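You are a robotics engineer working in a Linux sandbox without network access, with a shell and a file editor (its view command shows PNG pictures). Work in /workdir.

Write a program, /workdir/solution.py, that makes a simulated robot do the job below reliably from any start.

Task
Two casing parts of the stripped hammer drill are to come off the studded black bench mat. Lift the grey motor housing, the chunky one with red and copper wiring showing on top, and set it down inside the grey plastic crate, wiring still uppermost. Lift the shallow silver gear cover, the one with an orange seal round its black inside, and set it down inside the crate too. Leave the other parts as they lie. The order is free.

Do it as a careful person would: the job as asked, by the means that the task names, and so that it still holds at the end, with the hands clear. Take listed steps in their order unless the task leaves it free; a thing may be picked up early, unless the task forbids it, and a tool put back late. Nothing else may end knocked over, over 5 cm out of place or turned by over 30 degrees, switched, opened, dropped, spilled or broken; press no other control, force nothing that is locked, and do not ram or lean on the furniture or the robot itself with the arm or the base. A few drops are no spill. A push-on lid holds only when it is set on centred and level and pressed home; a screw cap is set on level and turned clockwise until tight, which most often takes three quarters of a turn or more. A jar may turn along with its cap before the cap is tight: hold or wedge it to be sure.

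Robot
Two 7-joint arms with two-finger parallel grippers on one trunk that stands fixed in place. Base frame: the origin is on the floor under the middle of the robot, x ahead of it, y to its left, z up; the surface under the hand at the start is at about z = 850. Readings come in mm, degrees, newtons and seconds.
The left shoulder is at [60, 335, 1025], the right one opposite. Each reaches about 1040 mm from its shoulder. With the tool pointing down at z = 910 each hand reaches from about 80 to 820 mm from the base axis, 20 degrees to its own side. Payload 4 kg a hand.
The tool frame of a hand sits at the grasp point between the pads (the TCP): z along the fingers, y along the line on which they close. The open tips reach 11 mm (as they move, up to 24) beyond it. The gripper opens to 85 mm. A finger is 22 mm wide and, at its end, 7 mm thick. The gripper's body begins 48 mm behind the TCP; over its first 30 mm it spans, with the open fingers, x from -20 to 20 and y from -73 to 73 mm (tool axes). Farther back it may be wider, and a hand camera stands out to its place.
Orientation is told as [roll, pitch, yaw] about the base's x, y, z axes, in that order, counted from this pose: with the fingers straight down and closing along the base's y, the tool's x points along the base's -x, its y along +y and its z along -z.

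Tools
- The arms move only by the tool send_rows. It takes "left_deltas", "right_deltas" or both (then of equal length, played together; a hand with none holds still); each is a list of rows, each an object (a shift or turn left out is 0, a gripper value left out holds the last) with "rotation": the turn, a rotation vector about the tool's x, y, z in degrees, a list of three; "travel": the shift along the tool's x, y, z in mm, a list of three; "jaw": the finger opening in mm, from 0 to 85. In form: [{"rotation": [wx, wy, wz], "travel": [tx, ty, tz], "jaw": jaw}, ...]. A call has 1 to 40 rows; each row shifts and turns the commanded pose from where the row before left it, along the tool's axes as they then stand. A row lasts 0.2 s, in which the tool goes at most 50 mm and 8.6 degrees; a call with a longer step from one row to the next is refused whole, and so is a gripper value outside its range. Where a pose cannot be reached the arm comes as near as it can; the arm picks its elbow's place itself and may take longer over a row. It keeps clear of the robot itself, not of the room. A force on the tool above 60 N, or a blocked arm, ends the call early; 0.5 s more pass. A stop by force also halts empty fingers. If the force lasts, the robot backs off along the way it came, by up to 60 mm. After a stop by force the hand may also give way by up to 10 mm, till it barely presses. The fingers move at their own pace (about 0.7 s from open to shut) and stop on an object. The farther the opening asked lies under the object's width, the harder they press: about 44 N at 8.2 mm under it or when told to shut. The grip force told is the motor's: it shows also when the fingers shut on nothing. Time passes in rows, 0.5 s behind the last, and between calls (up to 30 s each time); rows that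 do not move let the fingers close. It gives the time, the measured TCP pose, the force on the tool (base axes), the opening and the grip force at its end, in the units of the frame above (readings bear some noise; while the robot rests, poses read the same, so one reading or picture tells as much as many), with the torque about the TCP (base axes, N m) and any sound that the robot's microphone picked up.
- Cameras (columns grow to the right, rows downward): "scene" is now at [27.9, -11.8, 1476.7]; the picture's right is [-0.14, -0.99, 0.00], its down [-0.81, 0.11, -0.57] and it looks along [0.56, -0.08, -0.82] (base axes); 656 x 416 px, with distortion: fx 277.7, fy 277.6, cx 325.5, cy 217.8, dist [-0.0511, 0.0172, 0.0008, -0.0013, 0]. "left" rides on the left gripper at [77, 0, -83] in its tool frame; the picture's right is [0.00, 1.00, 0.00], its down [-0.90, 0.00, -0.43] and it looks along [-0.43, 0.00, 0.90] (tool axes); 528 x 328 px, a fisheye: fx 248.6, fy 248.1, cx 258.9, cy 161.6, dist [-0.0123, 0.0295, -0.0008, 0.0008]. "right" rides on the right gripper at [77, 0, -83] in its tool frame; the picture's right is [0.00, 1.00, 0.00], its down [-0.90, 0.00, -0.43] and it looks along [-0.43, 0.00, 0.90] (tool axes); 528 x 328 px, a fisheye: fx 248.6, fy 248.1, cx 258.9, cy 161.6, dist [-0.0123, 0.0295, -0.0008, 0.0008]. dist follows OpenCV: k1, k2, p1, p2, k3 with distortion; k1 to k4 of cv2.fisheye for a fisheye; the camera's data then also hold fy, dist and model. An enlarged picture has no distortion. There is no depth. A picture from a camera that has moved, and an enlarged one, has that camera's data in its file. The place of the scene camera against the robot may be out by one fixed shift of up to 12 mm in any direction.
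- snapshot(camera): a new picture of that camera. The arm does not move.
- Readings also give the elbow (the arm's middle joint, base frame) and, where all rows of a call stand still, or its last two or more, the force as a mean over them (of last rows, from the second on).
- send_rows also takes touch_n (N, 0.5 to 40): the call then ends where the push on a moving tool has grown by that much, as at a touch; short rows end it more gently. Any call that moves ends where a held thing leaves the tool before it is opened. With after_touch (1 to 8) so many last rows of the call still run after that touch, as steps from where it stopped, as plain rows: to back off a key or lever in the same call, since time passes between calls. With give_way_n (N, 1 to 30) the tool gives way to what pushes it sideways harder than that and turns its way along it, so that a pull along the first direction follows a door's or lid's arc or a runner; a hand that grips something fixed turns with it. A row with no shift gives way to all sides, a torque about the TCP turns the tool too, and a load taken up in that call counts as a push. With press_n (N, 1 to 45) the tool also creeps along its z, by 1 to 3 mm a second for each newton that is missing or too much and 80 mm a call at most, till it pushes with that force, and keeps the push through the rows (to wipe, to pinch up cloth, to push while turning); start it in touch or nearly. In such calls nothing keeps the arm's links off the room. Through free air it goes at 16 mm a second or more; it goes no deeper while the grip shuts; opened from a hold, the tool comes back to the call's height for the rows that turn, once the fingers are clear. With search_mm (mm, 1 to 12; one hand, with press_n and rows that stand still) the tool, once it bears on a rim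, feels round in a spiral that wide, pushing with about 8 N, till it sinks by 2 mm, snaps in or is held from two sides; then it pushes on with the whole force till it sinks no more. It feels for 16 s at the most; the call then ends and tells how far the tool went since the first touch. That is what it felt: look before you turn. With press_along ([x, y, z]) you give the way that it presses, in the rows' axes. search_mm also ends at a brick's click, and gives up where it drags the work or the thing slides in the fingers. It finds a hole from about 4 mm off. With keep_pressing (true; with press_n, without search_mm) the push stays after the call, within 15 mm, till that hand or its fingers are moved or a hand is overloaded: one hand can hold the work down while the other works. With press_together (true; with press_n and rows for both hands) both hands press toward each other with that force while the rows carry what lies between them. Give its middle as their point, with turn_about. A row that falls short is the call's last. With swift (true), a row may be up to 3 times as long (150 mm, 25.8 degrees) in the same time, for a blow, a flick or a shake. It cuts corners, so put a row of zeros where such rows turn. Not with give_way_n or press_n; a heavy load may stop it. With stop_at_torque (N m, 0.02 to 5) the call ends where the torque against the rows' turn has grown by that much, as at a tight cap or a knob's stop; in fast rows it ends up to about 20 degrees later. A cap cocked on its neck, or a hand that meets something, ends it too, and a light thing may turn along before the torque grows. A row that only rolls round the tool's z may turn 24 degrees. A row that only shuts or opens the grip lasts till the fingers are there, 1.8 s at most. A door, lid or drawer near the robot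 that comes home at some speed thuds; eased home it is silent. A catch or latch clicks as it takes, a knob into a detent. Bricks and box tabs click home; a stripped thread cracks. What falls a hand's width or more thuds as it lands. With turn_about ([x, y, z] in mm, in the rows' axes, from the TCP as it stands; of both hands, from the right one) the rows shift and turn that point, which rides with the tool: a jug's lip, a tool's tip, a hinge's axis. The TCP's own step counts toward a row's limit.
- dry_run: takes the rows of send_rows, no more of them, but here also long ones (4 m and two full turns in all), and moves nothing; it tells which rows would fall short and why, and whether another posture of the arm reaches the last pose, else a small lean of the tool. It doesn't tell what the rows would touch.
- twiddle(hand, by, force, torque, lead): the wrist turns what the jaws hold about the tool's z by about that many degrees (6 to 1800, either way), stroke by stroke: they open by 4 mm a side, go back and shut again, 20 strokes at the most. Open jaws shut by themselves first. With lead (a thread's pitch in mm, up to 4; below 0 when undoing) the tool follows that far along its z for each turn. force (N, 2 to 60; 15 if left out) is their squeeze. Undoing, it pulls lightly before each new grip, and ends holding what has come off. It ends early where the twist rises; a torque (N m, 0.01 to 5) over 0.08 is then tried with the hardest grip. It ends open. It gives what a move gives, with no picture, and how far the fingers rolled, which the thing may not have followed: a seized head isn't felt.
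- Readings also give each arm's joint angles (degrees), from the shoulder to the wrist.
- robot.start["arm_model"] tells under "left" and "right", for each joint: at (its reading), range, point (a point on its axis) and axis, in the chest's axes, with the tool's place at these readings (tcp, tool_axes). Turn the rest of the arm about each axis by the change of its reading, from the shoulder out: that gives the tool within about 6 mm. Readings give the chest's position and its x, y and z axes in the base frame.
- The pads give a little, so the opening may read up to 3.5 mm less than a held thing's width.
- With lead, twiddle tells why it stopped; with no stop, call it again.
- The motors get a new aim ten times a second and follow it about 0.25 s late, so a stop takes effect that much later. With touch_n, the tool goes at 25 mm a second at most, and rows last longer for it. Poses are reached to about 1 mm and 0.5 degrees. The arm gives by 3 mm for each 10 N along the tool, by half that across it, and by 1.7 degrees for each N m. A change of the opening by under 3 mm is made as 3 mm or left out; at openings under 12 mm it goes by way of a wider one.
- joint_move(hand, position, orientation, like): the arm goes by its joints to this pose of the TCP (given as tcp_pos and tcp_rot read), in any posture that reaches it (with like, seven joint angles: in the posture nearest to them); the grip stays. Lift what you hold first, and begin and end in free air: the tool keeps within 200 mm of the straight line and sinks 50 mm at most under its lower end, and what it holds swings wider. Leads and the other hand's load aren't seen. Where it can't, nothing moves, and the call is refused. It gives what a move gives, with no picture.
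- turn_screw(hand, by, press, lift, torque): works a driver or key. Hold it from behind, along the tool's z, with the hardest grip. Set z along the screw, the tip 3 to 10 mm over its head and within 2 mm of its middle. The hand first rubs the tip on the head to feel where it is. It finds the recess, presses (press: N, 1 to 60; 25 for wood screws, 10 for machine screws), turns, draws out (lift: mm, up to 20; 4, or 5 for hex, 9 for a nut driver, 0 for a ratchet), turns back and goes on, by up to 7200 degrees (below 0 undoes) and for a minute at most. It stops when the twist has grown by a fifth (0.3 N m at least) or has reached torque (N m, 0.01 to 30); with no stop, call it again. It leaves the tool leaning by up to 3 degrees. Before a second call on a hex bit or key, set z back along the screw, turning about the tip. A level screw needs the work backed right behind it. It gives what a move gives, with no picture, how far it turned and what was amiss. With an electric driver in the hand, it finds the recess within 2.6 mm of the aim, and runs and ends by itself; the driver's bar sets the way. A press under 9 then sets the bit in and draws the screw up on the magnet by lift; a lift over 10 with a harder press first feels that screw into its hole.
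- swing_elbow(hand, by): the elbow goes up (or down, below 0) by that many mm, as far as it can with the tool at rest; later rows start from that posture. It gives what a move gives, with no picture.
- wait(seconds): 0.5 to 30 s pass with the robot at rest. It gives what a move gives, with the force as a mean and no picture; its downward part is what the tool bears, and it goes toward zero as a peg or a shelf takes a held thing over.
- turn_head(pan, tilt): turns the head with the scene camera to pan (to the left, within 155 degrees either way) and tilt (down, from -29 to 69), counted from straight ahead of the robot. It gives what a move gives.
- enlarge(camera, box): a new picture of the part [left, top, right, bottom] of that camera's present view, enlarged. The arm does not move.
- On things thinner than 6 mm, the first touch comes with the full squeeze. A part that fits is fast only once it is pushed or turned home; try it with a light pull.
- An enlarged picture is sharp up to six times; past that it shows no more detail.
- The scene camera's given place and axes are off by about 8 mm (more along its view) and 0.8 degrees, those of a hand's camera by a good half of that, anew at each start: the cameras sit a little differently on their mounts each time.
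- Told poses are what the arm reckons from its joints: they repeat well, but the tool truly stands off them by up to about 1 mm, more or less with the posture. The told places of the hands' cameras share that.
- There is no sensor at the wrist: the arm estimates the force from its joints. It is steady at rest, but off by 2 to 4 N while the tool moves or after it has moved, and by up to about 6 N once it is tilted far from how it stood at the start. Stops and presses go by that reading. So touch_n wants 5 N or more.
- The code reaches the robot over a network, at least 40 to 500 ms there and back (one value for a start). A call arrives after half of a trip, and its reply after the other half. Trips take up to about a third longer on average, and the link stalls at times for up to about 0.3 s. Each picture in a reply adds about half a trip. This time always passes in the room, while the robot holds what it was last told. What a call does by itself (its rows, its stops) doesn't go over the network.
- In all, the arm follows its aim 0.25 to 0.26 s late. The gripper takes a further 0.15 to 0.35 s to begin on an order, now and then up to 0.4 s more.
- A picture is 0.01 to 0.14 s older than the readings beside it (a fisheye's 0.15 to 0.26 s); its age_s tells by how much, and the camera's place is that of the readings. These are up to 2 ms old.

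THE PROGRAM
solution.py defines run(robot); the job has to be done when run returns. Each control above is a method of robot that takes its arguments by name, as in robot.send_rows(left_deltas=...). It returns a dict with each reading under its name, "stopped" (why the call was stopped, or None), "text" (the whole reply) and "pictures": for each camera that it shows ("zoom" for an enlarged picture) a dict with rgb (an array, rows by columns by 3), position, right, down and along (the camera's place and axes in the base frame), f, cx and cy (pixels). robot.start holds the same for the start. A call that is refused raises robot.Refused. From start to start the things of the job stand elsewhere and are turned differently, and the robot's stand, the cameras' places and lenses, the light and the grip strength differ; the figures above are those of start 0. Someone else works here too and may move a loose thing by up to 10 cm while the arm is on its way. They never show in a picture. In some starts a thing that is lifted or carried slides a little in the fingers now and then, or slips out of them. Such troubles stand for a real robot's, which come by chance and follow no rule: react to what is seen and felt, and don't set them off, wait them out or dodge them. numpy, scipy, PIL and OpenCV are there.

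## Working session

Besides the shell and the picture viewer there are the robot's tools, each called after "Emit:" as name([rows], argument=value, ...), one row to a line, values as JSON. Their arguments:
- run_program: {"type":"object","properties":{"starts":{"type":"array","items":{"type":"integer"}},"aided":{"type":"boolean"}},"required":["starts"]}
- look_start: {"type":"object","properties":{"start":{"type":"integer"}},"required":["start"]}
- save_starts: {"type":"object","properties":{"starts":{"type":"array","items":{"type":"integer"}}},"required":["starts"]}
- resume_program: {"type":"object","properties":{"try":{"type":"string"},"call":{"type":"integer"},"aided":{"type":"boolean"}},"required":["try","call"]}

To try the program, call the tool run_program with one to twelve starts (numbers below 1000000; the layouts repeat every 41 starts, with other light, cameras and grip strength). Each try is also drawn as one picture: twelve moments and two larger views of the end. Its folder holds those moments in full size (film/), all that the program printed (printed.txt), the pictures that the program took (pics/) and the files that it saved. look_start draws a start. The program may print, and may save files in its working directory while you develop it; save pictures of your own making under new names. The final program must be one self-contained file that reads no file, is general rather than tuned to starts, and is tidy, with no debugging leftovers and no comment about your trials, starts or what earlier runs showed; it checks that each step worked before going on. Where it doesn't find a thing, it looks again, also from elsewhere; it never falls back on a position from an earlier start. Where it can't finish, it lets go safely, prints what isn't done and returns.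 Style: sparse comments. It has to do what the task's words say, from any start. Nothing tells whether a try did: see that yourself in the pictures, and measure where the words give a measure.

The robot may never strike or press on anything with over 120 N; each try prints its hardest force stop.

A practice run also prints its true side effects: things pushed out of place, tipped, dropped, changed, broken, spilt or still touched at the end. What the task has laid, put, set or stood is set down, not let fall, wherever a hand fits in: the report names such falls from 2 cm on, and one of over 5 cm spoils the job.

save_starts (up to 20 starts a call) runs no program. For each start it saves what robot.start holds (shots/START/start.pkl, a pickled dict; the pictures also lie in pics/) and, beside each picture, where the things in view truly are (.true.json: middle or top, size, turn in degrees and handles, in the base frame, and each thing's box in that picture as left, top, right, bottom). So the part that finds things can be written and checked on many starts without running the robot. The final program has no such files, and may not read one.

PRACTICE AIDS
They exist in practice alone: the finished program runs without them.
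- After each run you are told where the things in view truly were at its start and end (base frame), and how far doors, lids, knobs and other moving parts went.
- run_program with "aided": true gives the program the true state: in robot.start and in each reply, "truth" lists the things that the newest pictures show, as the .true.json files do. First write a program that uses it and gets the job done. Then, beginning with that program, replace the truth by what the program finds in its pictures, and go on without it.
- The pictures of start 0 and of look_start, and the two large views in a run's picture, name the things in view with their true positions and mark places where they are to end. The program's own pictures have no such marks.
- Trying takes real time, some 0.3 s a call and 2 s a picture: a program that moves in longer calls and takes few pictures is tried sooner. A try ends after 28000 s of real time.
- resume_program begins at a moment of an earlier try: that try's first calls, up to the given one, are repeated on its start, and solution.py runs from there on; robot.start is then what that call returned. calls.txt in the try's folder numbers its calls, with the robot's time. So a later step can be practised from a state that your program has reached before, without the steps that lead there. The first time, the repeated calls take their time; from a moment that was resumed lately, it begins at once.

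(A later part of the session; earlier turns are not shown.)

```bash
cd /workdir && sed -n 1,420p src/e_rig.py
```

```text
# ---------------------------------------------------------------- moving

class Rig:
    """The robot's controls, in terms of poses."""

    def __init__(self, robot):
        self.robot = robot
        self.now = dict(robot.start)
        self.arms = {hand: Arm(robot.start, hand) for hand in OUTWARD}
        self.camera_offsets = {}

    def call(self, control, **arguments):
        try:
            reply = getattr(self.robot, control)(**arguments)
        except self.robot.Refused as why:
            raise Trouble(f"{control} was refused: {why}") from None
        self.now.update(reply)
        return reply

    def tool(self, hand):
        axes = Rotation.from_euler("xyz", self.now[f"{hand}_tcp_rot"], degrees=True).as_matrix()
        return Pose(np.array(self.now[f"{hand}_tcp_pos"]), axes @ FINGERS_DOWN)

    def joints(self, hand):
        return np.array(self.now[f"{hand}_joint angles"])

    def opening(self, hand):
        return self.now[f"{hand}_grip_width"]

    def view(self, camera):
        picture = self.call("snapshot", camera=camera)["pictures"][camera]
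        if camera == "scene":
            return View(picture)
        return View(picture, self.camera_offsets.get(camera, (0, 0, 0)), self.tool(camera), self.opening(camera))

    def try_line(self, hand, *goals, step=20.0, **options):
        """Straight moves through the goals; gives the reason of an early stop, or None."""
        rows, at = [], self.tool(hand)
        for goal in goals:
            shift = goal.pos - at.pos
            turn = Rotation.from_matrix(at.axes.T @ goal.axes).as_rotvec(degrees=True)
            count = int(max(np.linalg.norm(shift) / step, np.linalg.norm(turn) / 6)) + 1
            for i in range(count):
                axes = at.axes @ rot_vec(turn * i / count)
                rows.append({"travel": (shift @ axes / count).tolist(), "rotation": (turn / count).tolist()})
            at = goal
        for i in range(0, len(rows), 40):
            stopped = self.call("send_rows", **{f"{hand}_deltas": rows[i:i + 40]}, **options)["stopped"]
            if stopped:
                return stopped
        return None

    def line(self, hand, *goals, step=20.0):
        stopped = self.try_line(hand, *goals, step=step)
        if stopped or apart(self.tool(hand), goals[-1], 100) > 15:
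            raise Trouble(stopped or "the arm fell short")

    def jaws(self, hand, opening):
        self.call("send_rows", **{f"{hand}_deltas": [{"jaw": float(opening)}]})

    def swing(self, hand, joints):
        tool = self.arms[hand].forward(joints)[2]
        angles = Rotation.from_matrix(tool.axes @ FINGERS_DOWN).as_euler("xyz", degrees=True)
        stopped = self.call("joint_move", hand=hand, position=tool.pos.tolist(),
                            orientation=angles.tolist(), like=joints.tolist())["stopped"]
        if stopped:
            raise Trouble(stopped)

    def stance(self, hand, outward, radius, height, tilt):
        """A tool pose given round the shoulder."""
        azimuth = float(outward * OUTWARD[hand])
        return Pose(self.arms[hand].shoulder + rot_z(azimuth) @ [radius, 0, height], leaning(azimuth, tilt))


# ---------------------------------------------------------------- the job

PARKED, READY, NEAR = (62, 480, 190, 15.0), (-15, 450, 200, 15.0), (-40, 350, 200, 22.0)
LOOKOUTS = [(-15, 620, 95, 50.0), (-35, 600, 95, 45.0), NEAR, (0, 560, 120, 45.0)]
PARTS = (COVER, HOUSING)


class Hold:
    """A part taken with the tool at home: as it was gripped (level), and as it hangs now."""

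    def __init__(self, part, grip, home, pose):
        self.part, self.grip, self.home = part, grip, home
        self.level = self.hanging = home.inverse().then(pose)

    @property
    def load(self):
        return np.vstack([pose.carry(self.part.hull) for pose in (self.level, self.hanging)])


class Job:
    def __init__(self, robot):
        self.rig = Rig(robot)
        self.hand = self.hold = self.crate = self.crate_from_head = self.bench = None
        self.last_seen, self.misses = {}, []

    @property
    def arm(self):
        return self.rig.arms[self.hand]

    @property
    def tool(self):
        return self.rig.tool(self.hand)

    def other_outline(self, part):
        other = HOUSING if part is COVER else COVER
        return self.last_seen[other.name].carry(other.hull) if other.name in self.last_seen else None

    def relief(self, part):
        other = self.other_outline(part)
        return self.bench if other is None else self.bench.including(other)

    def in_crate(self, pose):
        return depth_in_crate(self.crate, pose.pos) > 0

    def note(self, part, pose):
        self.last_seen[part.name] = on_mat(pose).shifted(CRATE_FLOOR * self.in_crate(pose) * UP)
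        return self.last_seen[part.name]

    # ---- getting about

    def use(self, hand):
        """Park the arm in use and bring this one, if any, round to the front."""
        rig = self.rig
        if hand == self.hand:
            return
        if self.hand:
            self.travel(rig.stance(self.hand, *READY))
            rig.swing(self.hand, self.arm.inverse(rig.stance(self.hand, *PARKED)))
        self.hand = hand
        if hand:
            rig.swing(hand, self.arm.inverse(rig.stance(hand, *READY)))

    def travel(self, goal, swivel=None):
        rig = self.rig
        if swivel is None:
            swivel = self.arm.best_posture([goal], self.crate)[0]
        for joints in plan_travel(self.arm, rig.joints(self.hand), goal, swivel, self.crate, rig.opening(self.hand)):
            rig.swing(self.hand, joints)

    def withdraw(self):
        """Raise the empty hand clear of the part, the clutter and the crate's walls."""
        tool = self.tool
        height = np.clip(tool.pos[2] + 30, CLUTTER_Z + 25, CLUTTER_Z + 70)
        if crate_gap(self.crate, tool.pos) < 30:
            height = RIM_Z + 50
        if tool.pos[2] < height:
            self.rig.line(self.hand, within_reach(self.arm, tool.shifted(28 * UP), 2),
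                          within_reach(self.arm, tool.shifted(max(height - tool.pos[2], 40) * UP), 20))

    # ---- looking

    def survey(self):
        """Find the crate and the parts, and measure what else lies on the bench."""
        rig = self.rig
        for hand, arm in rig.arms.items():
            rig.line(hand, rig.tool(hand).shifted(max(1200 - rig.tool(hand).pos[2], 1) * UP), step=40)
            rig.swing(hand, arm.inverse(rig.stance(hand, *PARKED)))
        for pan, tilt in ((-8, 52), (-30, 56), (20, 56), (-15, 62)):
            rig.call("turn_head", pan=pan, tilt=tilt)
            self.crate_from_head = recognise(CRATE_MODEL, rig.view("scene"), np.array([500, 0, MAT_Z]), 560)
            if self.crate_from_head is not None:
                break
        else:
            raise Trouble("the crate was not found")
        self.crate, points = on_mat(self.crate_from_head), []
        for hand, part in (("left", HOUSING), ("right", COVER)):
            self.use(hand)
            points += [self.scan(stance) for stance in (READY, NEAR, LOOKOUTS[0])]
            self.look_for(part, rig.view(hand))
        self.crate = on_mat(recognise(CRATE_MODEL, self.view_crate(), self.crate.pos, 130) or self.crate)
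        outlines = [self.last_seen[part.name].carry(part.hull) for part in PARTS if part.name in self.last_seen]
        outlines.append(self.crate.carry(prism(0, *box(0, 0, *CRATE_OUTER))))
        self.bench = Relief.measured(np.vstack(points), outlines)

    def scan(self, stance):
        tool, views = self.rig.stance(self.hand, *stance), []
        sideways = tool.axes[:, 1] * OUTWARD[self.hand] - [0.3, 0, 0]
        self.travel(tool.shifted(75 * sideways))
        for offset in (75, 25, 0):
            self.rig.line(self.hand, tool.shifted(offset * sideways), step=30)
            views.insert(0, self.rig.view(self.hand))
        return surface(views)

    def view_down_on(self, place):
        azimuth = bearing(place - self.arm.shoulder)
        self.travel(within_reach(self.arm, Pose(place + rot_z(azimuth) @ [20, 0, 370], leaning(azimuth, 20.0)), 30))
        return self.rig.view(self.hand)

    def view_crate(self):
        self.use("left" if self.crate.pos[1] > 0 else "right")
        return self.view_down_on(self.crate.pos)

    def crate_has_moved(self):
        """Look at the crate again, and follow it if it has been moved."""
        view, before = self.rig.view("scene"), self.crate_from_head
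        kept, now = refine(CRATE_MODEL, view, before, RESTING)
        if kept < 0.6:
            match, pose = max((refine(CRATE_MODEL, view, guess, RESTING)
                               for guess in search(CRATE_MODEL, view, before.pos, 130)), key=lambda fit: fit[0])
            if match > kept + 0.1:
                kept, now = match, pose
        now = Pose(now.pos, rot_z(before.yaw + wrap(2 * (now.yaw - before.yaw)) / 2))
        if kept < 0.4 or apart(before, now, 200) < 10:
            return False
        change = now.then(before.inverse())
        self.last_seen = {name: change.then(pose) if self.in_crate(pose) else pose
                          for name, pose in self.last_seen.items()}
        self.crate, self.crate_from_head = on_mat(change.then(self.crate)), now
        return True

    def see(self, part):
        """The part's pose near where it was last seen, by the hand's camera as it stands, or None."""
        expected = self.last_seen[part.name]
        pose = recognise(part.model, self.rig.view(self.hand), expected.pos, 140, expected)
        if pose is not None:
            self.note(part, pose)
        return pose

    def look_for(self, part, view):
        """Whether the part shows anywhere in this view."""
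        ahead = view.eye.pos + view.eye.axes[:, 2] * (MAT_Z - view.eye.pos[2]) / view.eye.axes[2, 2]
        pose = recognise(part.model, view, ahead, 330)
        return pose is not None and self.note(part, pose)

    def find(self, part):
        """Where the part stands: look where it was last seen, then in the crate and all over the bench."""
        if part.name in self.last_seen and (
                self.see(part) or self.look_for(part, self.view_down_on(self.last_seen[part.name].pos))):
            return self.last_seen[part.name]
        if self.look_for(part, self.view_crate()):
            return self.last_seen[part.name]
        for hand in sorted(OUTWARD, key=lambda hand: hand != self.hand):
            self.use(hand)
            for lookout in LOOKOUTS:
                self.travel(self.rig.stance(hand, *lookout))
                if self.look_for(part, self.rig.view(hand)):
                    return self.last_seen[part.name]
        raise Lost(f"the {part.name} is nowhere to be seen upright")

    def calibrate(self, part):
        """Find the hand camera's true place from three looks at the part with the wrist rolled."""
        rig, hover = self.rig, self.tool
        rows, sums = [], []
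        for roll in (-45.0, 45.0, 0.0):
            rig.try_line(self.hand, Pose(hover.pos, hover.axes @ rot_z(roll)))
            view, expected = rig.view(self.hand), self.last_seen[part.name]
            pose = recognise(part.model, view, expected.pos, 140, expected)
            if pose is not None:
                self.note(part, pose)
                rows.append(np.hstack([-view.eye.axes, np.eye(3)[:, :2]]))
                sums.append(pose.pos - MAT_Z * UP)
        if len(rows) == 3:
            rows, sums = np.vstack(rows), np.concatenate(sums)
            solved = np.linalg.lstsq(rows, sums, rcond=None)[0]
            if abs(rows @ solved - sums).max() < 2:
                rig.camera_offsets[self.hand] = solved[:3]

    # ---- where to put a part

    def ways(self, arm, hold, tool):
        return Ways(arm, hold, tool, self.crate, self.relief(hold.part))

    def spot_in_crate(self, ways):
        hold, other = ways.hold, self.other_outline(ways.hold.part)
        rests = self.crate.then(rests_at(lattice(range(-120, 121, 10), range(-70, 71, 10), range(0, 360, 10)),
                                         CRATE_FLOOR))
        shared = other is not None and depth_in_crate(self.crate, other.mean(0)) > 0
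        room = crate_room(self.crate, rests.then(hold.level.inverse()).carry(hold.load), other if shared else None)
        return ways.best_spot(rests, room, 0 if shared or other is None else -0.15 * abs(rests.pos - other[0])[:, 1])

    def spot_on_mat(self, ways, urge):
        """A bare place where the part can be taken anew; urge draws it toward the crate."""
        rests = rests_at(lattice(range(290, 900, 20), range(-500, 450, 20), range(0, 360, 15)), MAT_Z)
        room = np.minimum(ways.relief.bare_radius(rests.pos), crate_gap(self.crate, rests.pos) - 25) - 90
        return ways.best_spot(rests, room, urge * np.linalg.norm(rests.pos - self.crate.pos, axis=1))

    def next_spot(self, ways):
        """The place in the crate, or one on the way there if a new grip from there will do better."""
        hold, spot = ways.hold, self.spot_in_crate(ways)
        if spot.margin < 22 or (hold.part is HOUSING and 180 - hold.home.tilt > 31):
            halfway = self.spot_on_mat(ways, 1.0)
            if halfway.risk < spot.risk and apart(halfway.rest, hold.home.then(hold.level), 100) > 150:
                return halfway._replace(risk=halfway.risk + 330)
        return spot

    def nearest_spot(self, ways):
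        home = on_mat(ways.hold.home.then(ways.hold.level))
        spot = self.spot_on_mat(ways, 0.1)
        return spot if spot.risk < 3 * ways.risk(home) else Spot(home, 0, 0)

    # ---- taking a part

    def choose_pick(self, part, pose):
        """The pick that is easiest to make and then to bring into the crate."""
        def worth(pick):
            grip = pick.grip._replace(skew=0)
            hold = Hold(part, grip, pose.then(grip_pose(grip, pick.tilt, grip.width, grip.floor)), pose)
            spot = self.next_spot(self.ways(pick.arm, hold, hold.home))
            return pick.score + min(spot.margin, 25) - 0.2 * min(spot.risk, 2000) + 8 * (pick.arm is self.arm)

        picks = [pick for arm in self.rig.arms.values()
                 for pick in plan_picks(arm, part, pose, self.crate, self.relief(part), self.misses)[:1]]
        if not picks:
            raise Trouble(f"the {part.name} is out of reach")
        return max(picks, key=worth) if len(picks) > 1 else picks[0]

    def approach(self, part):
        """Bring the open fingers right over the grip, following the part if it is moved meanwhile."""
        rig = self.rig
        for _ in range(5):
            pose = self.last_seen[part.name]
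            pick = self.choose_pick(part, pose)
            grip, hand = pick.grip, pick.arm.name
            over = grip_pose(grip, pick.tilt, grip.opening, grip.floor + 28)
            self.use(hand)
            self.travel(backed_off(pose.then(over), 85), pick.swivel)
            rig.jaws(hand, grip.opening)
            if hand not in rig.camera_offsets:
                self.calibrate(part)
            for close in (False, True, True):
                if self.see(part) is None:
                    break
                before, pose = pose, self.last_seen[part.name]
                if hand not in rig.camera_offsets or apart(before, pose, 70) > (8 if close else 25):
                    break
                if close and apart(pose.then(over), self.tool, 30) < 2.5:
                    return pick, pose
                rig.line(hand, pose.then(over), step=12)
            self.withdraw()
            self.find(part)
        raise Trouble(f"the hand could not be brought over the {part.name}")

    def grasp(self, part, pick, pose):
        """Feel down to the depth of the grip and shut the fingers there."""
        rig, hand, grip = self.rig, self.hand, pick.grip

        def at(opening, height):
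            return pose.then(grip_pose(grip, pick.tilt, opening, height))

        self.misses.append(at(grip.width, grip.floor))
        rig.line(hand, at(grip.opening, grip.floor + 22))
        for _ in range(2):
            rig.try_line(hand, at(grip.opening, grip.floor - 14), step=2, touch_n=6)
            depth = pose.inverse().then(self.tool).carry(finger_corner(grip.opening)[None])[0, 2]
            if depth < grip.floor + 3.5:
                break
        if abs(depth - grip.floor) > 4.5:
            raise Trouble(f"the fingers did not seat on the {part.name}")
        rig.line(hand, at(grip.width, depth + (1.5 if grip.skew else -3)))
        rig.jaws(hand, 0)

    def take(self, part):
        """Grip the part, after turning it on the spot if need be."""
        rig = self.rig
        for _ in range(5):
            pick, pose = self.approach(part)
            grip = pick.grip
            self.grasp(part, pick, pose)
            if not grip.skew:
                break
            pivot = Pose(np.array([*grip.middle, 0]), np.eye(3))
            self.note(part, pose.then(pivot).then(Pose(np.zeros(3), rot_z(float(grip.skew)))).then(pivot.inverse()))
            rig.jaws(self.hand, grip.width + 12)
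            self.withdraw()
            self.find(part)
        else:
            raise Trouble(f"the {part.name} would not turn")
        if abs(rig.opening(self.hand) - grip.width) > 3 or self.see(part) is None:
            raise Trouble(f"the fingers did not shut well on the {part.name}")
        self.hold = Hold(part, grip, self.tool, self.last_seen[part.name])

    def holds(self):
        return (self.hold is not None and self.rig.now[f"{self.hand}_grip_force"] > 8
                and self.rig.opening(self.hand) > 0.4 * self.hold.grip.width)

    def check_hold(self):
        """See how the part hangs now; gives how far it has sunk in the fingers."""
        hold, view = self.hold, self.rig.view(self.hand)
        if not self.holds():
            raise Trouble(f"the {hold.part.name} slipped out of the fingers")
        match, pose = refine(hold.part.model, view, view.tool.then(hold.hanging), HELD)
        hanging = view.tool.inverse().then(pose)
        if match > 0.6 * hold.part.model.least_match and apart(hanging, hold.level, 0) < 45:
            hold.hanging = hanging
        return (view.tool.then(hold.level).pos - view.tool.then(hold.hanging).pos)[2]

    # ---- carrying it and putting it down

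    def carry(self, ways, spot, fussy):
        """Carry the part to above the spot, with looks at hold and crate on the way; tells if it got there."""
        rig, hold, route = self.rig, self.hold, ways.route(spot.rest)
        if apart(self.tool, hold.home, 0) < 5:
            rig.line(self.hand, within_reach(self.arm, hold.home.shifted(35 * UP), 2), step=12)
        outside = crate_gap(self.crate, route.carry(hold.part.hull)).min(-1) > 12
        brink, last, done = max(np.argmin(np.append(outside, False)) - 1, 0), len(outside) - 1, 0
        for stop in sorted({0, *range(brink, 3, -9), last}):
            rig.line(self.hand, *ways.tools(route)[done:stop + 1], step=26)
            done, loose = stop + 1, self.check_hold() > hold.part.sag
            if self.in_crate(spot.rest) and stop >= brink and self.crate_has_moved():
                return False
            if loose and fussy and stop < last:
                raise Trouble(f"the {hold.part.name} has slid in the fingers")
        return True

    def set_down(self, rest):
        """Lower the part till the surface bears it, and let go."""
        rig, hand, hold = self.rig, self.hand, self.hold
        tool = rest.then(hold.level.inverse())
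        drop = rest.pos[2] - tool.carry(hold.load)[:, 2].min()
        rig.line(hand, within_reach(self.arm, tool.shifted((drop + 30) * UP), 2))
        for _ in range(2):
            rig.try_line(hand, tool, tool.shifted(-20 * UP), step=4, touch_n=hold.part.weight + 5)
            if not self.holds():
                raise Trouble(f"the {hold.part.name} slipped out of the fingers")
```

```bash
cd /workdir && sed -n '421,$p' src/e_rig.py; cat src/f_dbg.py
```

```text
            if self.tool.pos[2] < tool.pos[2] + 12:
                break
            self.check_hold()
            if self.tool.carry(hold.load)[:, 2].min() < rest.pos[2] + 10:
                break
            rig.line(hand, self.tool.shifted(10 * UP))
        else:
            raise Trouble(f"something is in the way of the {hold.part.name}")
        self.release()

    def release(self):
        opening = max(self.rig.opening(self.hand) + 10, 22)
        if self.hold is not None:
            self.note(self.hold.part, self.tool.then(self.hold.level))
            opening, self.hold = self.hold.grip.opening, None
        self.rig.jaws(self.hand, min(opening, 85))
        self.withdraw()

    def deliver(self, fussy):
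        for _ in range(3):
            ways = self.ways(self.arm, self.hold, self.tool)
            spot = self.next_spot(ways)
            if spot is NO_SPOT:
                raise Trouble(f"this grip finds no room for the {self.hold.part.name} in the crate")
            self.misses = []
            if self.carry(ways, spot, fussy):
                return self.set_down(spot.rest)
        raise Trouble("the crate keeps moving")

    def let_go(self):
        """After trouble: set down what is still held, and get the hand clear."""
        try:
            if self.holds() and apart(self.tool, self.hold.home, 0) > 5:
                ways = self.ways(self.arm, self.hold, self.tool)
                spot = self.nearest_spot(ways)
                self.carry(ways, spot, False)
                return self.set_down(spot.rest)
        except Trouble as why:
            print(why)
            if self.holds():
                self.rig.try_line(self.hand, self.tool.shifted(-260 * UP), step=4, touch_n=self.hold.part.weight + 5)
        self.release()

    def move_to_crate(self, part):
        for attempt in range(14):
            try:
                if (attempt or part.name not in self.last_seen) and self.in_crate(self.find(part)):
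                    return
                self.take(part)
                self.deliver(fussy=attempt < 9)
            except Trouble as why:
                print(f"{part.name}: {why}")
                self.let_go()

    def not_in_crate(self):
        view, floor = self.view_crate(), self.crate.pos + CRATE_FLOOR * UP
        poses = [recognise(part.model, view, floor, 200, self.last_seen.get(part.name)) for part in PARTS]
        return [part for part, pose in zip(PARTS, poses) if pose is None or not self.in_crate(pose)]


def run(robot):
    job, undone = Job(robot), PARTS
    try:
        job.survey()
        for _ in range(2):
            for part in undone:
                try:
                    job.move_to_crate(part)
                except Lost as why:
                    print(why)
            undone = job.not_in_crate()
            if not undone:
                break
        job.use(None)
    except Trouble as why:
        print(why)
    for part in undone:
        print(f"Not done: the {part.name} was not seen standing in the crate.")
    if not undone:
        print("The gear cover and the motor housing stand in the crate.")


import pickle as _pk
TRUTH={};PICS=[];LOG=open('log.txt','w');_N=('motor housing','gear cover','finished-work crate')
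def _r(v,k=1): return np.round(np.asarray(v,float),k).tolist()
def _log(*a): print(*a,file=LOG,flush=True)
def _tp(n):
    t=TRUTH.get(n)
    return t and Pose(np.array([*t['centre'][:2],t['foot_top_z'][0]],float),rot_z(float(t['yaw'])))
_call=Rig.call
def _c(rig,control,**a):
    try: r=_call(rig,control,**a)
    except Trouble as e: _log('REFUSED',control,a.get('position'),a.get('like'),e);raise
    for t in r.get('truth') or []: TRUTH[t['name']]=t
    h=a.get('hand') or ('left' if 'left_deltas' in a else 'right' if 'right_deltas' in a else None);n=rig.now
    snd=[l for l in r['text'].split('\n') if 'sound' in l or 'heard' in l]
    if h: _log(n['time_s'],control,h,n[h+'_tcp_pos'],n[h+'_tcp_rot'],'F',n[h+'_force'],'w',n[h+'_grip_width'],n[h+'_grip_force'],'q',np.round(n[h+'_joint angles']).astype(int).tolist(),(r['stopped'] or '')[:90],snd or '')
    for c,p in (r.get('pictures') or {}).items():
        if control=='snapshot':
            _log(n['time_s'],'pic',len(PICS),c,[(k[:5],TRUTH[k]['centre'],TRUTH[k]['yaw'],TRUTH[k]['tilt']) for k in _N if k in TRUTH])
            PICS.append((c,c,p,{k:v for k,v in n.items() if k not in('pictures','truth','text','arm_model')},{k:TRUTH.get(k) for k in _N},dict(rig.camera_offsets)))
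    return r
Rig.call=_c
_refine=refine;_FITS=[]
def refine(model,view,pose,free):
    m,p=_refine(model,view,pose,free);_FITS.append(round(m,2))
    if len(free)==6: _log('   held',round(m,2),_r(p.pos),'tilt',_r(p.tilt))
    if len(free)==3: _log('   rest',round(m,2),_r(p.pos),_r(p.yaw))
    return m,p
_rec=recognise
def recognise(model,view,centre,half,expected=None):
    _FITS.clear();p=_rec(model,view,centre,half,expected)
    n={id(COVER_MODEL):_N[1],id(HOUSING_MODEL):_N[0],id(CRATE_MODEL):_N[2]}[id(model)];t=_tp(n)
    _log('   saw',n[:5],_FITS,p and (_r(p.pos),_r(p.yaw)),p and t and ('err',_r(p.pos-t.pos),_r(wrap(p.yaw-t.yaw))))
    return p
def _wrap(name,show):
    f=getattr(Job,name)
    def g(self,*a):
        r=f(self,*a);_log('  ',name,show(self,r));return r
    setattr(Job,name,g)
_wrap('choose_pick',lambda j,p:(p.arm.name,p.grip.along,'skew',p.grip.skew,'tilt',float(p.tilt),'sw',float(p.swivel),_r(p.score)))
for _n in('spot_in_crate','spot_on_mat','next_spot','nearest_spot'): _wrap(_n,lambda j,s:(s.rest and _r(s.rest.pos,0),s.rest and _r(s.rest.yaw,0),'m',_r(s.margin),'risk',_r(s.risk)))
_wrap('survey',lambda j,r:np.save('bench.npy',j.bench.heights))
_wrap('check_hold',lambda j,r:_r(r));_wrap('crate_has_moved',lambda j,r:r);_wrap('calibrate',lambda j,r:{k:_r(v) for k,v in j.rig.camera_offsets.items()})
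_run=run
def run(robot):
    for t in robot.start.get('truth') or []: TRUTH[t['name']]=t
    try: _run(robot)
    finally: _pk.dump(PICS,open('pics.pkl','wb'))
```

Emit:
run_program(starts=[8,13], aided=true)

```text
start 8: the program ran to its end; ended at 420 s after 194 calls; force stops 0; side effects: none; picture: runs/033_start8/film.png
truly, at the start (base frame, mm): motor housing middle [872.0, 236.0, 894.0], turned -90.0 degrees; parts crate top [376.0, -302.0, 862.0], turned 92.0 degrees; gear cover middle [928.0, -97.0, 865.0], turned 70.0 degrees; finished-work crate middle [376.0, -302.0, 935.0], turned 92.0 degrees; hammer cord middle [630.0, 476.0, 862.0]; small digital scale tare button middle [439.0, 685.0, 759.0], slid to -0.0 (shut 0.0, open 2.0); small digital scale middle [525.0, 740.0, 749.0], turned -90.0 degrees; face gear middle [455.0, -610.0, 857.0], turned -90.0 degrees; press ram middle [740.0, -570.0, 1042.0], slid to 0.0 (shut 0.0, open 32.0); cord clamp middle [704.0, 430.0, 853.0], turned -90.0 degrees; hammer plug middle [587.0, 315.0, 866.0], turned -60.0 degrees; ball bearing started in its seat middle [575.0, -650.0, 872.0], slid to 0.0 (shut 0.0, open 6.0); motor end shield middle [575.0, -650.0, 860.0], turned -90.0 degrees; 22 mm case screw middle [758.0, 435.0, 854.0], turned -22.0 degrees; 24 mm case screw middle [758.0, 418.0, 854.0], turned -143.0 degrees; 27 mm case screw middle [752.0, 395.0, 854.0], turned 81.0 degrees
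truly, at the end (base frame, mm): motor housing middle [365.0, -225.0, 906.0], turned -148.0 degrees; parts crate top [376.0, -302.0, 862.0], turned 92.0 degrees; gear cover middle [391.0, -396.0, 877.0], turned 13.0 degrees; scorched armature middle [370.0, -800.0, 871.0], turned -90.0 degrees; grease brush middle [295.0, -820.0, 858.0], turned -90.0 degrees; new armature middle [445.0, -800.0, 871.0], turned -90.0 degrees; face gear middle [455.0, -610.0, 857.0], turned -90.0 degrees
truly, parts that move: small digital scale tare button slides from 0 (shut) to 2 (open) mm: -0 at the start, -0 to -0 on the way, -0 at the end; press ram slides from 0 (shut) to 32 (open) mm: 0 at the start, 0 to 0 on the way, 0 at the end; ball bearing started in its seat slides from 0 (shut) to 6 (open) mm: 0 at the start, 0 to 0 on the way, 0 at the end; crank gear in the case turns from 0 (shut) to 360 (open) degrees: -0 at the start, -0 to -0 on the way, -0 at the end; hammer armature turns from 0 (shut) to 360 (open) degrees: -0 at the start, -0 to -0 on the way, -0 at the end; bit case lid turns from 0 (shut) to 170 (open) degrees: -0 at the start, -0 to -0 on the way, -0 at the end; press lever turns from 0 (shut) to 140 (open) degrees: -0 at the start, -0 to -0 on the way, -0 at the end; sander switch slides from 0 (shut) to 7 (open) mm: 0 at the start, 0 to 0 on the way, 0 at the end
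The gear cover and the motor housing stand in the crate.

start 13: the program ran to its end; ended at 806 s after 300 calls; force stops 0; side effects: gear cover tipped; motor housing was dropped, not set down; motor housing was let fall 6 cm into its place; picture: runs/033_start13/film.png
truly, at the start (base frame, mm): motor housing middle [872.0, 136.0, 894.0], turned -90.0 degrees; parts crate top [366.0, -290.0, 862.0], turned 88.0 degrees; gear cover middle [921.0, -174.0, 865.0], turned 86.0 degrees; finished-work crate middle [366.0, -290.0, 935.0], turned 88.0 degrees; small digital scale tare button middle [439.0, 585.0, 759.0], slid to -0.0 (shut 0.0, open 2.0); hammer cord middle [630.0, 376.0, 862.0]; hammer gear case middle [670.0, -44.0, 894.0], turned -67.0 degrees; crank gear in the case middle [614.0, 56.0, 917.0], turned to -0.0 degrees (shut 0.0, open 360.0); small digital scale middle [525.0, 640.0, 749.0], turned -90.0 degrees
truly, at the end (base frame, mm): motor housing middle [897.0, 140.0, 894.0], turned -88.0 degrees; parts crate top [366.0, -290.0, 862.0], turned 88.0 degrees; gear cover middle [619.0, -318.0, 864.0], turned -101.0 degrees; scorched armature middle [370.0, -900.0, 871.0], turned -90.0 degrees; grease brush middle [295.0, -920.0, 858.0], turned -90.0 degrees; face gear middle [455.0, -710.0, 857.0], turned -90.0 degrees; new armature middle [445.0, -900.0, 871.0], turned -90.0 degrees; ball bearing started in its seat middle [575.0, -750.0, 872.0], slid to 0.0 (shut 0.0, open 6.0)
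truly, parts that move: small digital scale tare button slides from 0 (shut) to 2 (open) mm: -0 at the start, -0 to -0 on the way, -0 at the end; crank gear in the case turns from 0 (shut) to 360 (open) degrees: -0 at the start, -0 to -0 on the way, -0 at the end; ball bearing started in its seat slides from 0 (shut) to 6 (open) mm: 0 at the start, 0 to 0 on the way, 0 at the end; hammer armature turns from 0 (shut) to 360 (open) degrees: -0 at the start, -0 to -0 on the way, -0 at the end; bit case lid turns from 0 (shut) to 170 (open) degrees: -0 at the start, -0 to -0 on the way, -0 at the end; press ram slides from 0 (shut) to 32 (open) mm: 0 at the start, 0 to 0 on the way, 0 at the end; press lever turns from 0 (shut) to 140 (open) degrees: -0 at the start, -0 to -0 on the way, -0 at the end; sander switch slides from 0 (shut) to 7 (open) mm: 0 at the start, 0 to 0 on the way, 0 at the end
gear cover: the gear cover has slid in the fingers
gear cover: stopped in row 4 (right hand): the held thing left the tool; the commanded pose is now the measured one
gear cover: stopped in row 12 (right hand): the held thing left the tool; the commanded pose is now the measured one
gear cover: stopped in row 5 (right hand): the held thing left the tool; the commanded pose is now the measured one
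the gear cover is nowhere to be seen upright
motor housing: stopped in row 3 (left hand): the held thing left the tool; the commanded pose is now the measured one
motor housing: the motor housing is out of reach
motor housing: the motor housing is out of reach
motor housing: the motor housing is out of reach
motor housing: the motor housing is out of reach
motor housing: the motor housing is out of reach
motor housing: the motor housing is out of reach
motor housing: the motor housing is out of reach
motor housing: the motor housing is out of reach
motor housing: the motor housing is out of reach
motor housing: the motor housing is out of reach
motor housing: the motor housing is out of reach
motor housing: the motor housing is out of reach
motor housing: the motor housing is out of reach
the gear cover is nowhere to be seen upright
motor housing: the motor housing is out of reach
motor housing: the motor housing is out of reach
motor housing: the motor housing is out of reach
motor housing: the motor housing is out of reach
motor housing: the motor housing is out of reach
motor housing: the motor housing is out of reach
motor housing: the motor housing is out of reach
motor housing: the motor housing is out of reach
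motor housing: the motor housing is out of reach
motor housing: the motor housing is out of reach
motor housing: the motor housing is out of reach
motor housing: the motor housing is out of reach
motor housing: the motor housing is out of reach
motor housing: the motor housing is out of reach
Not done: the gear cover was not seen standing in the crate.
Not done: the motor housing was not seen standing in the crate.
```

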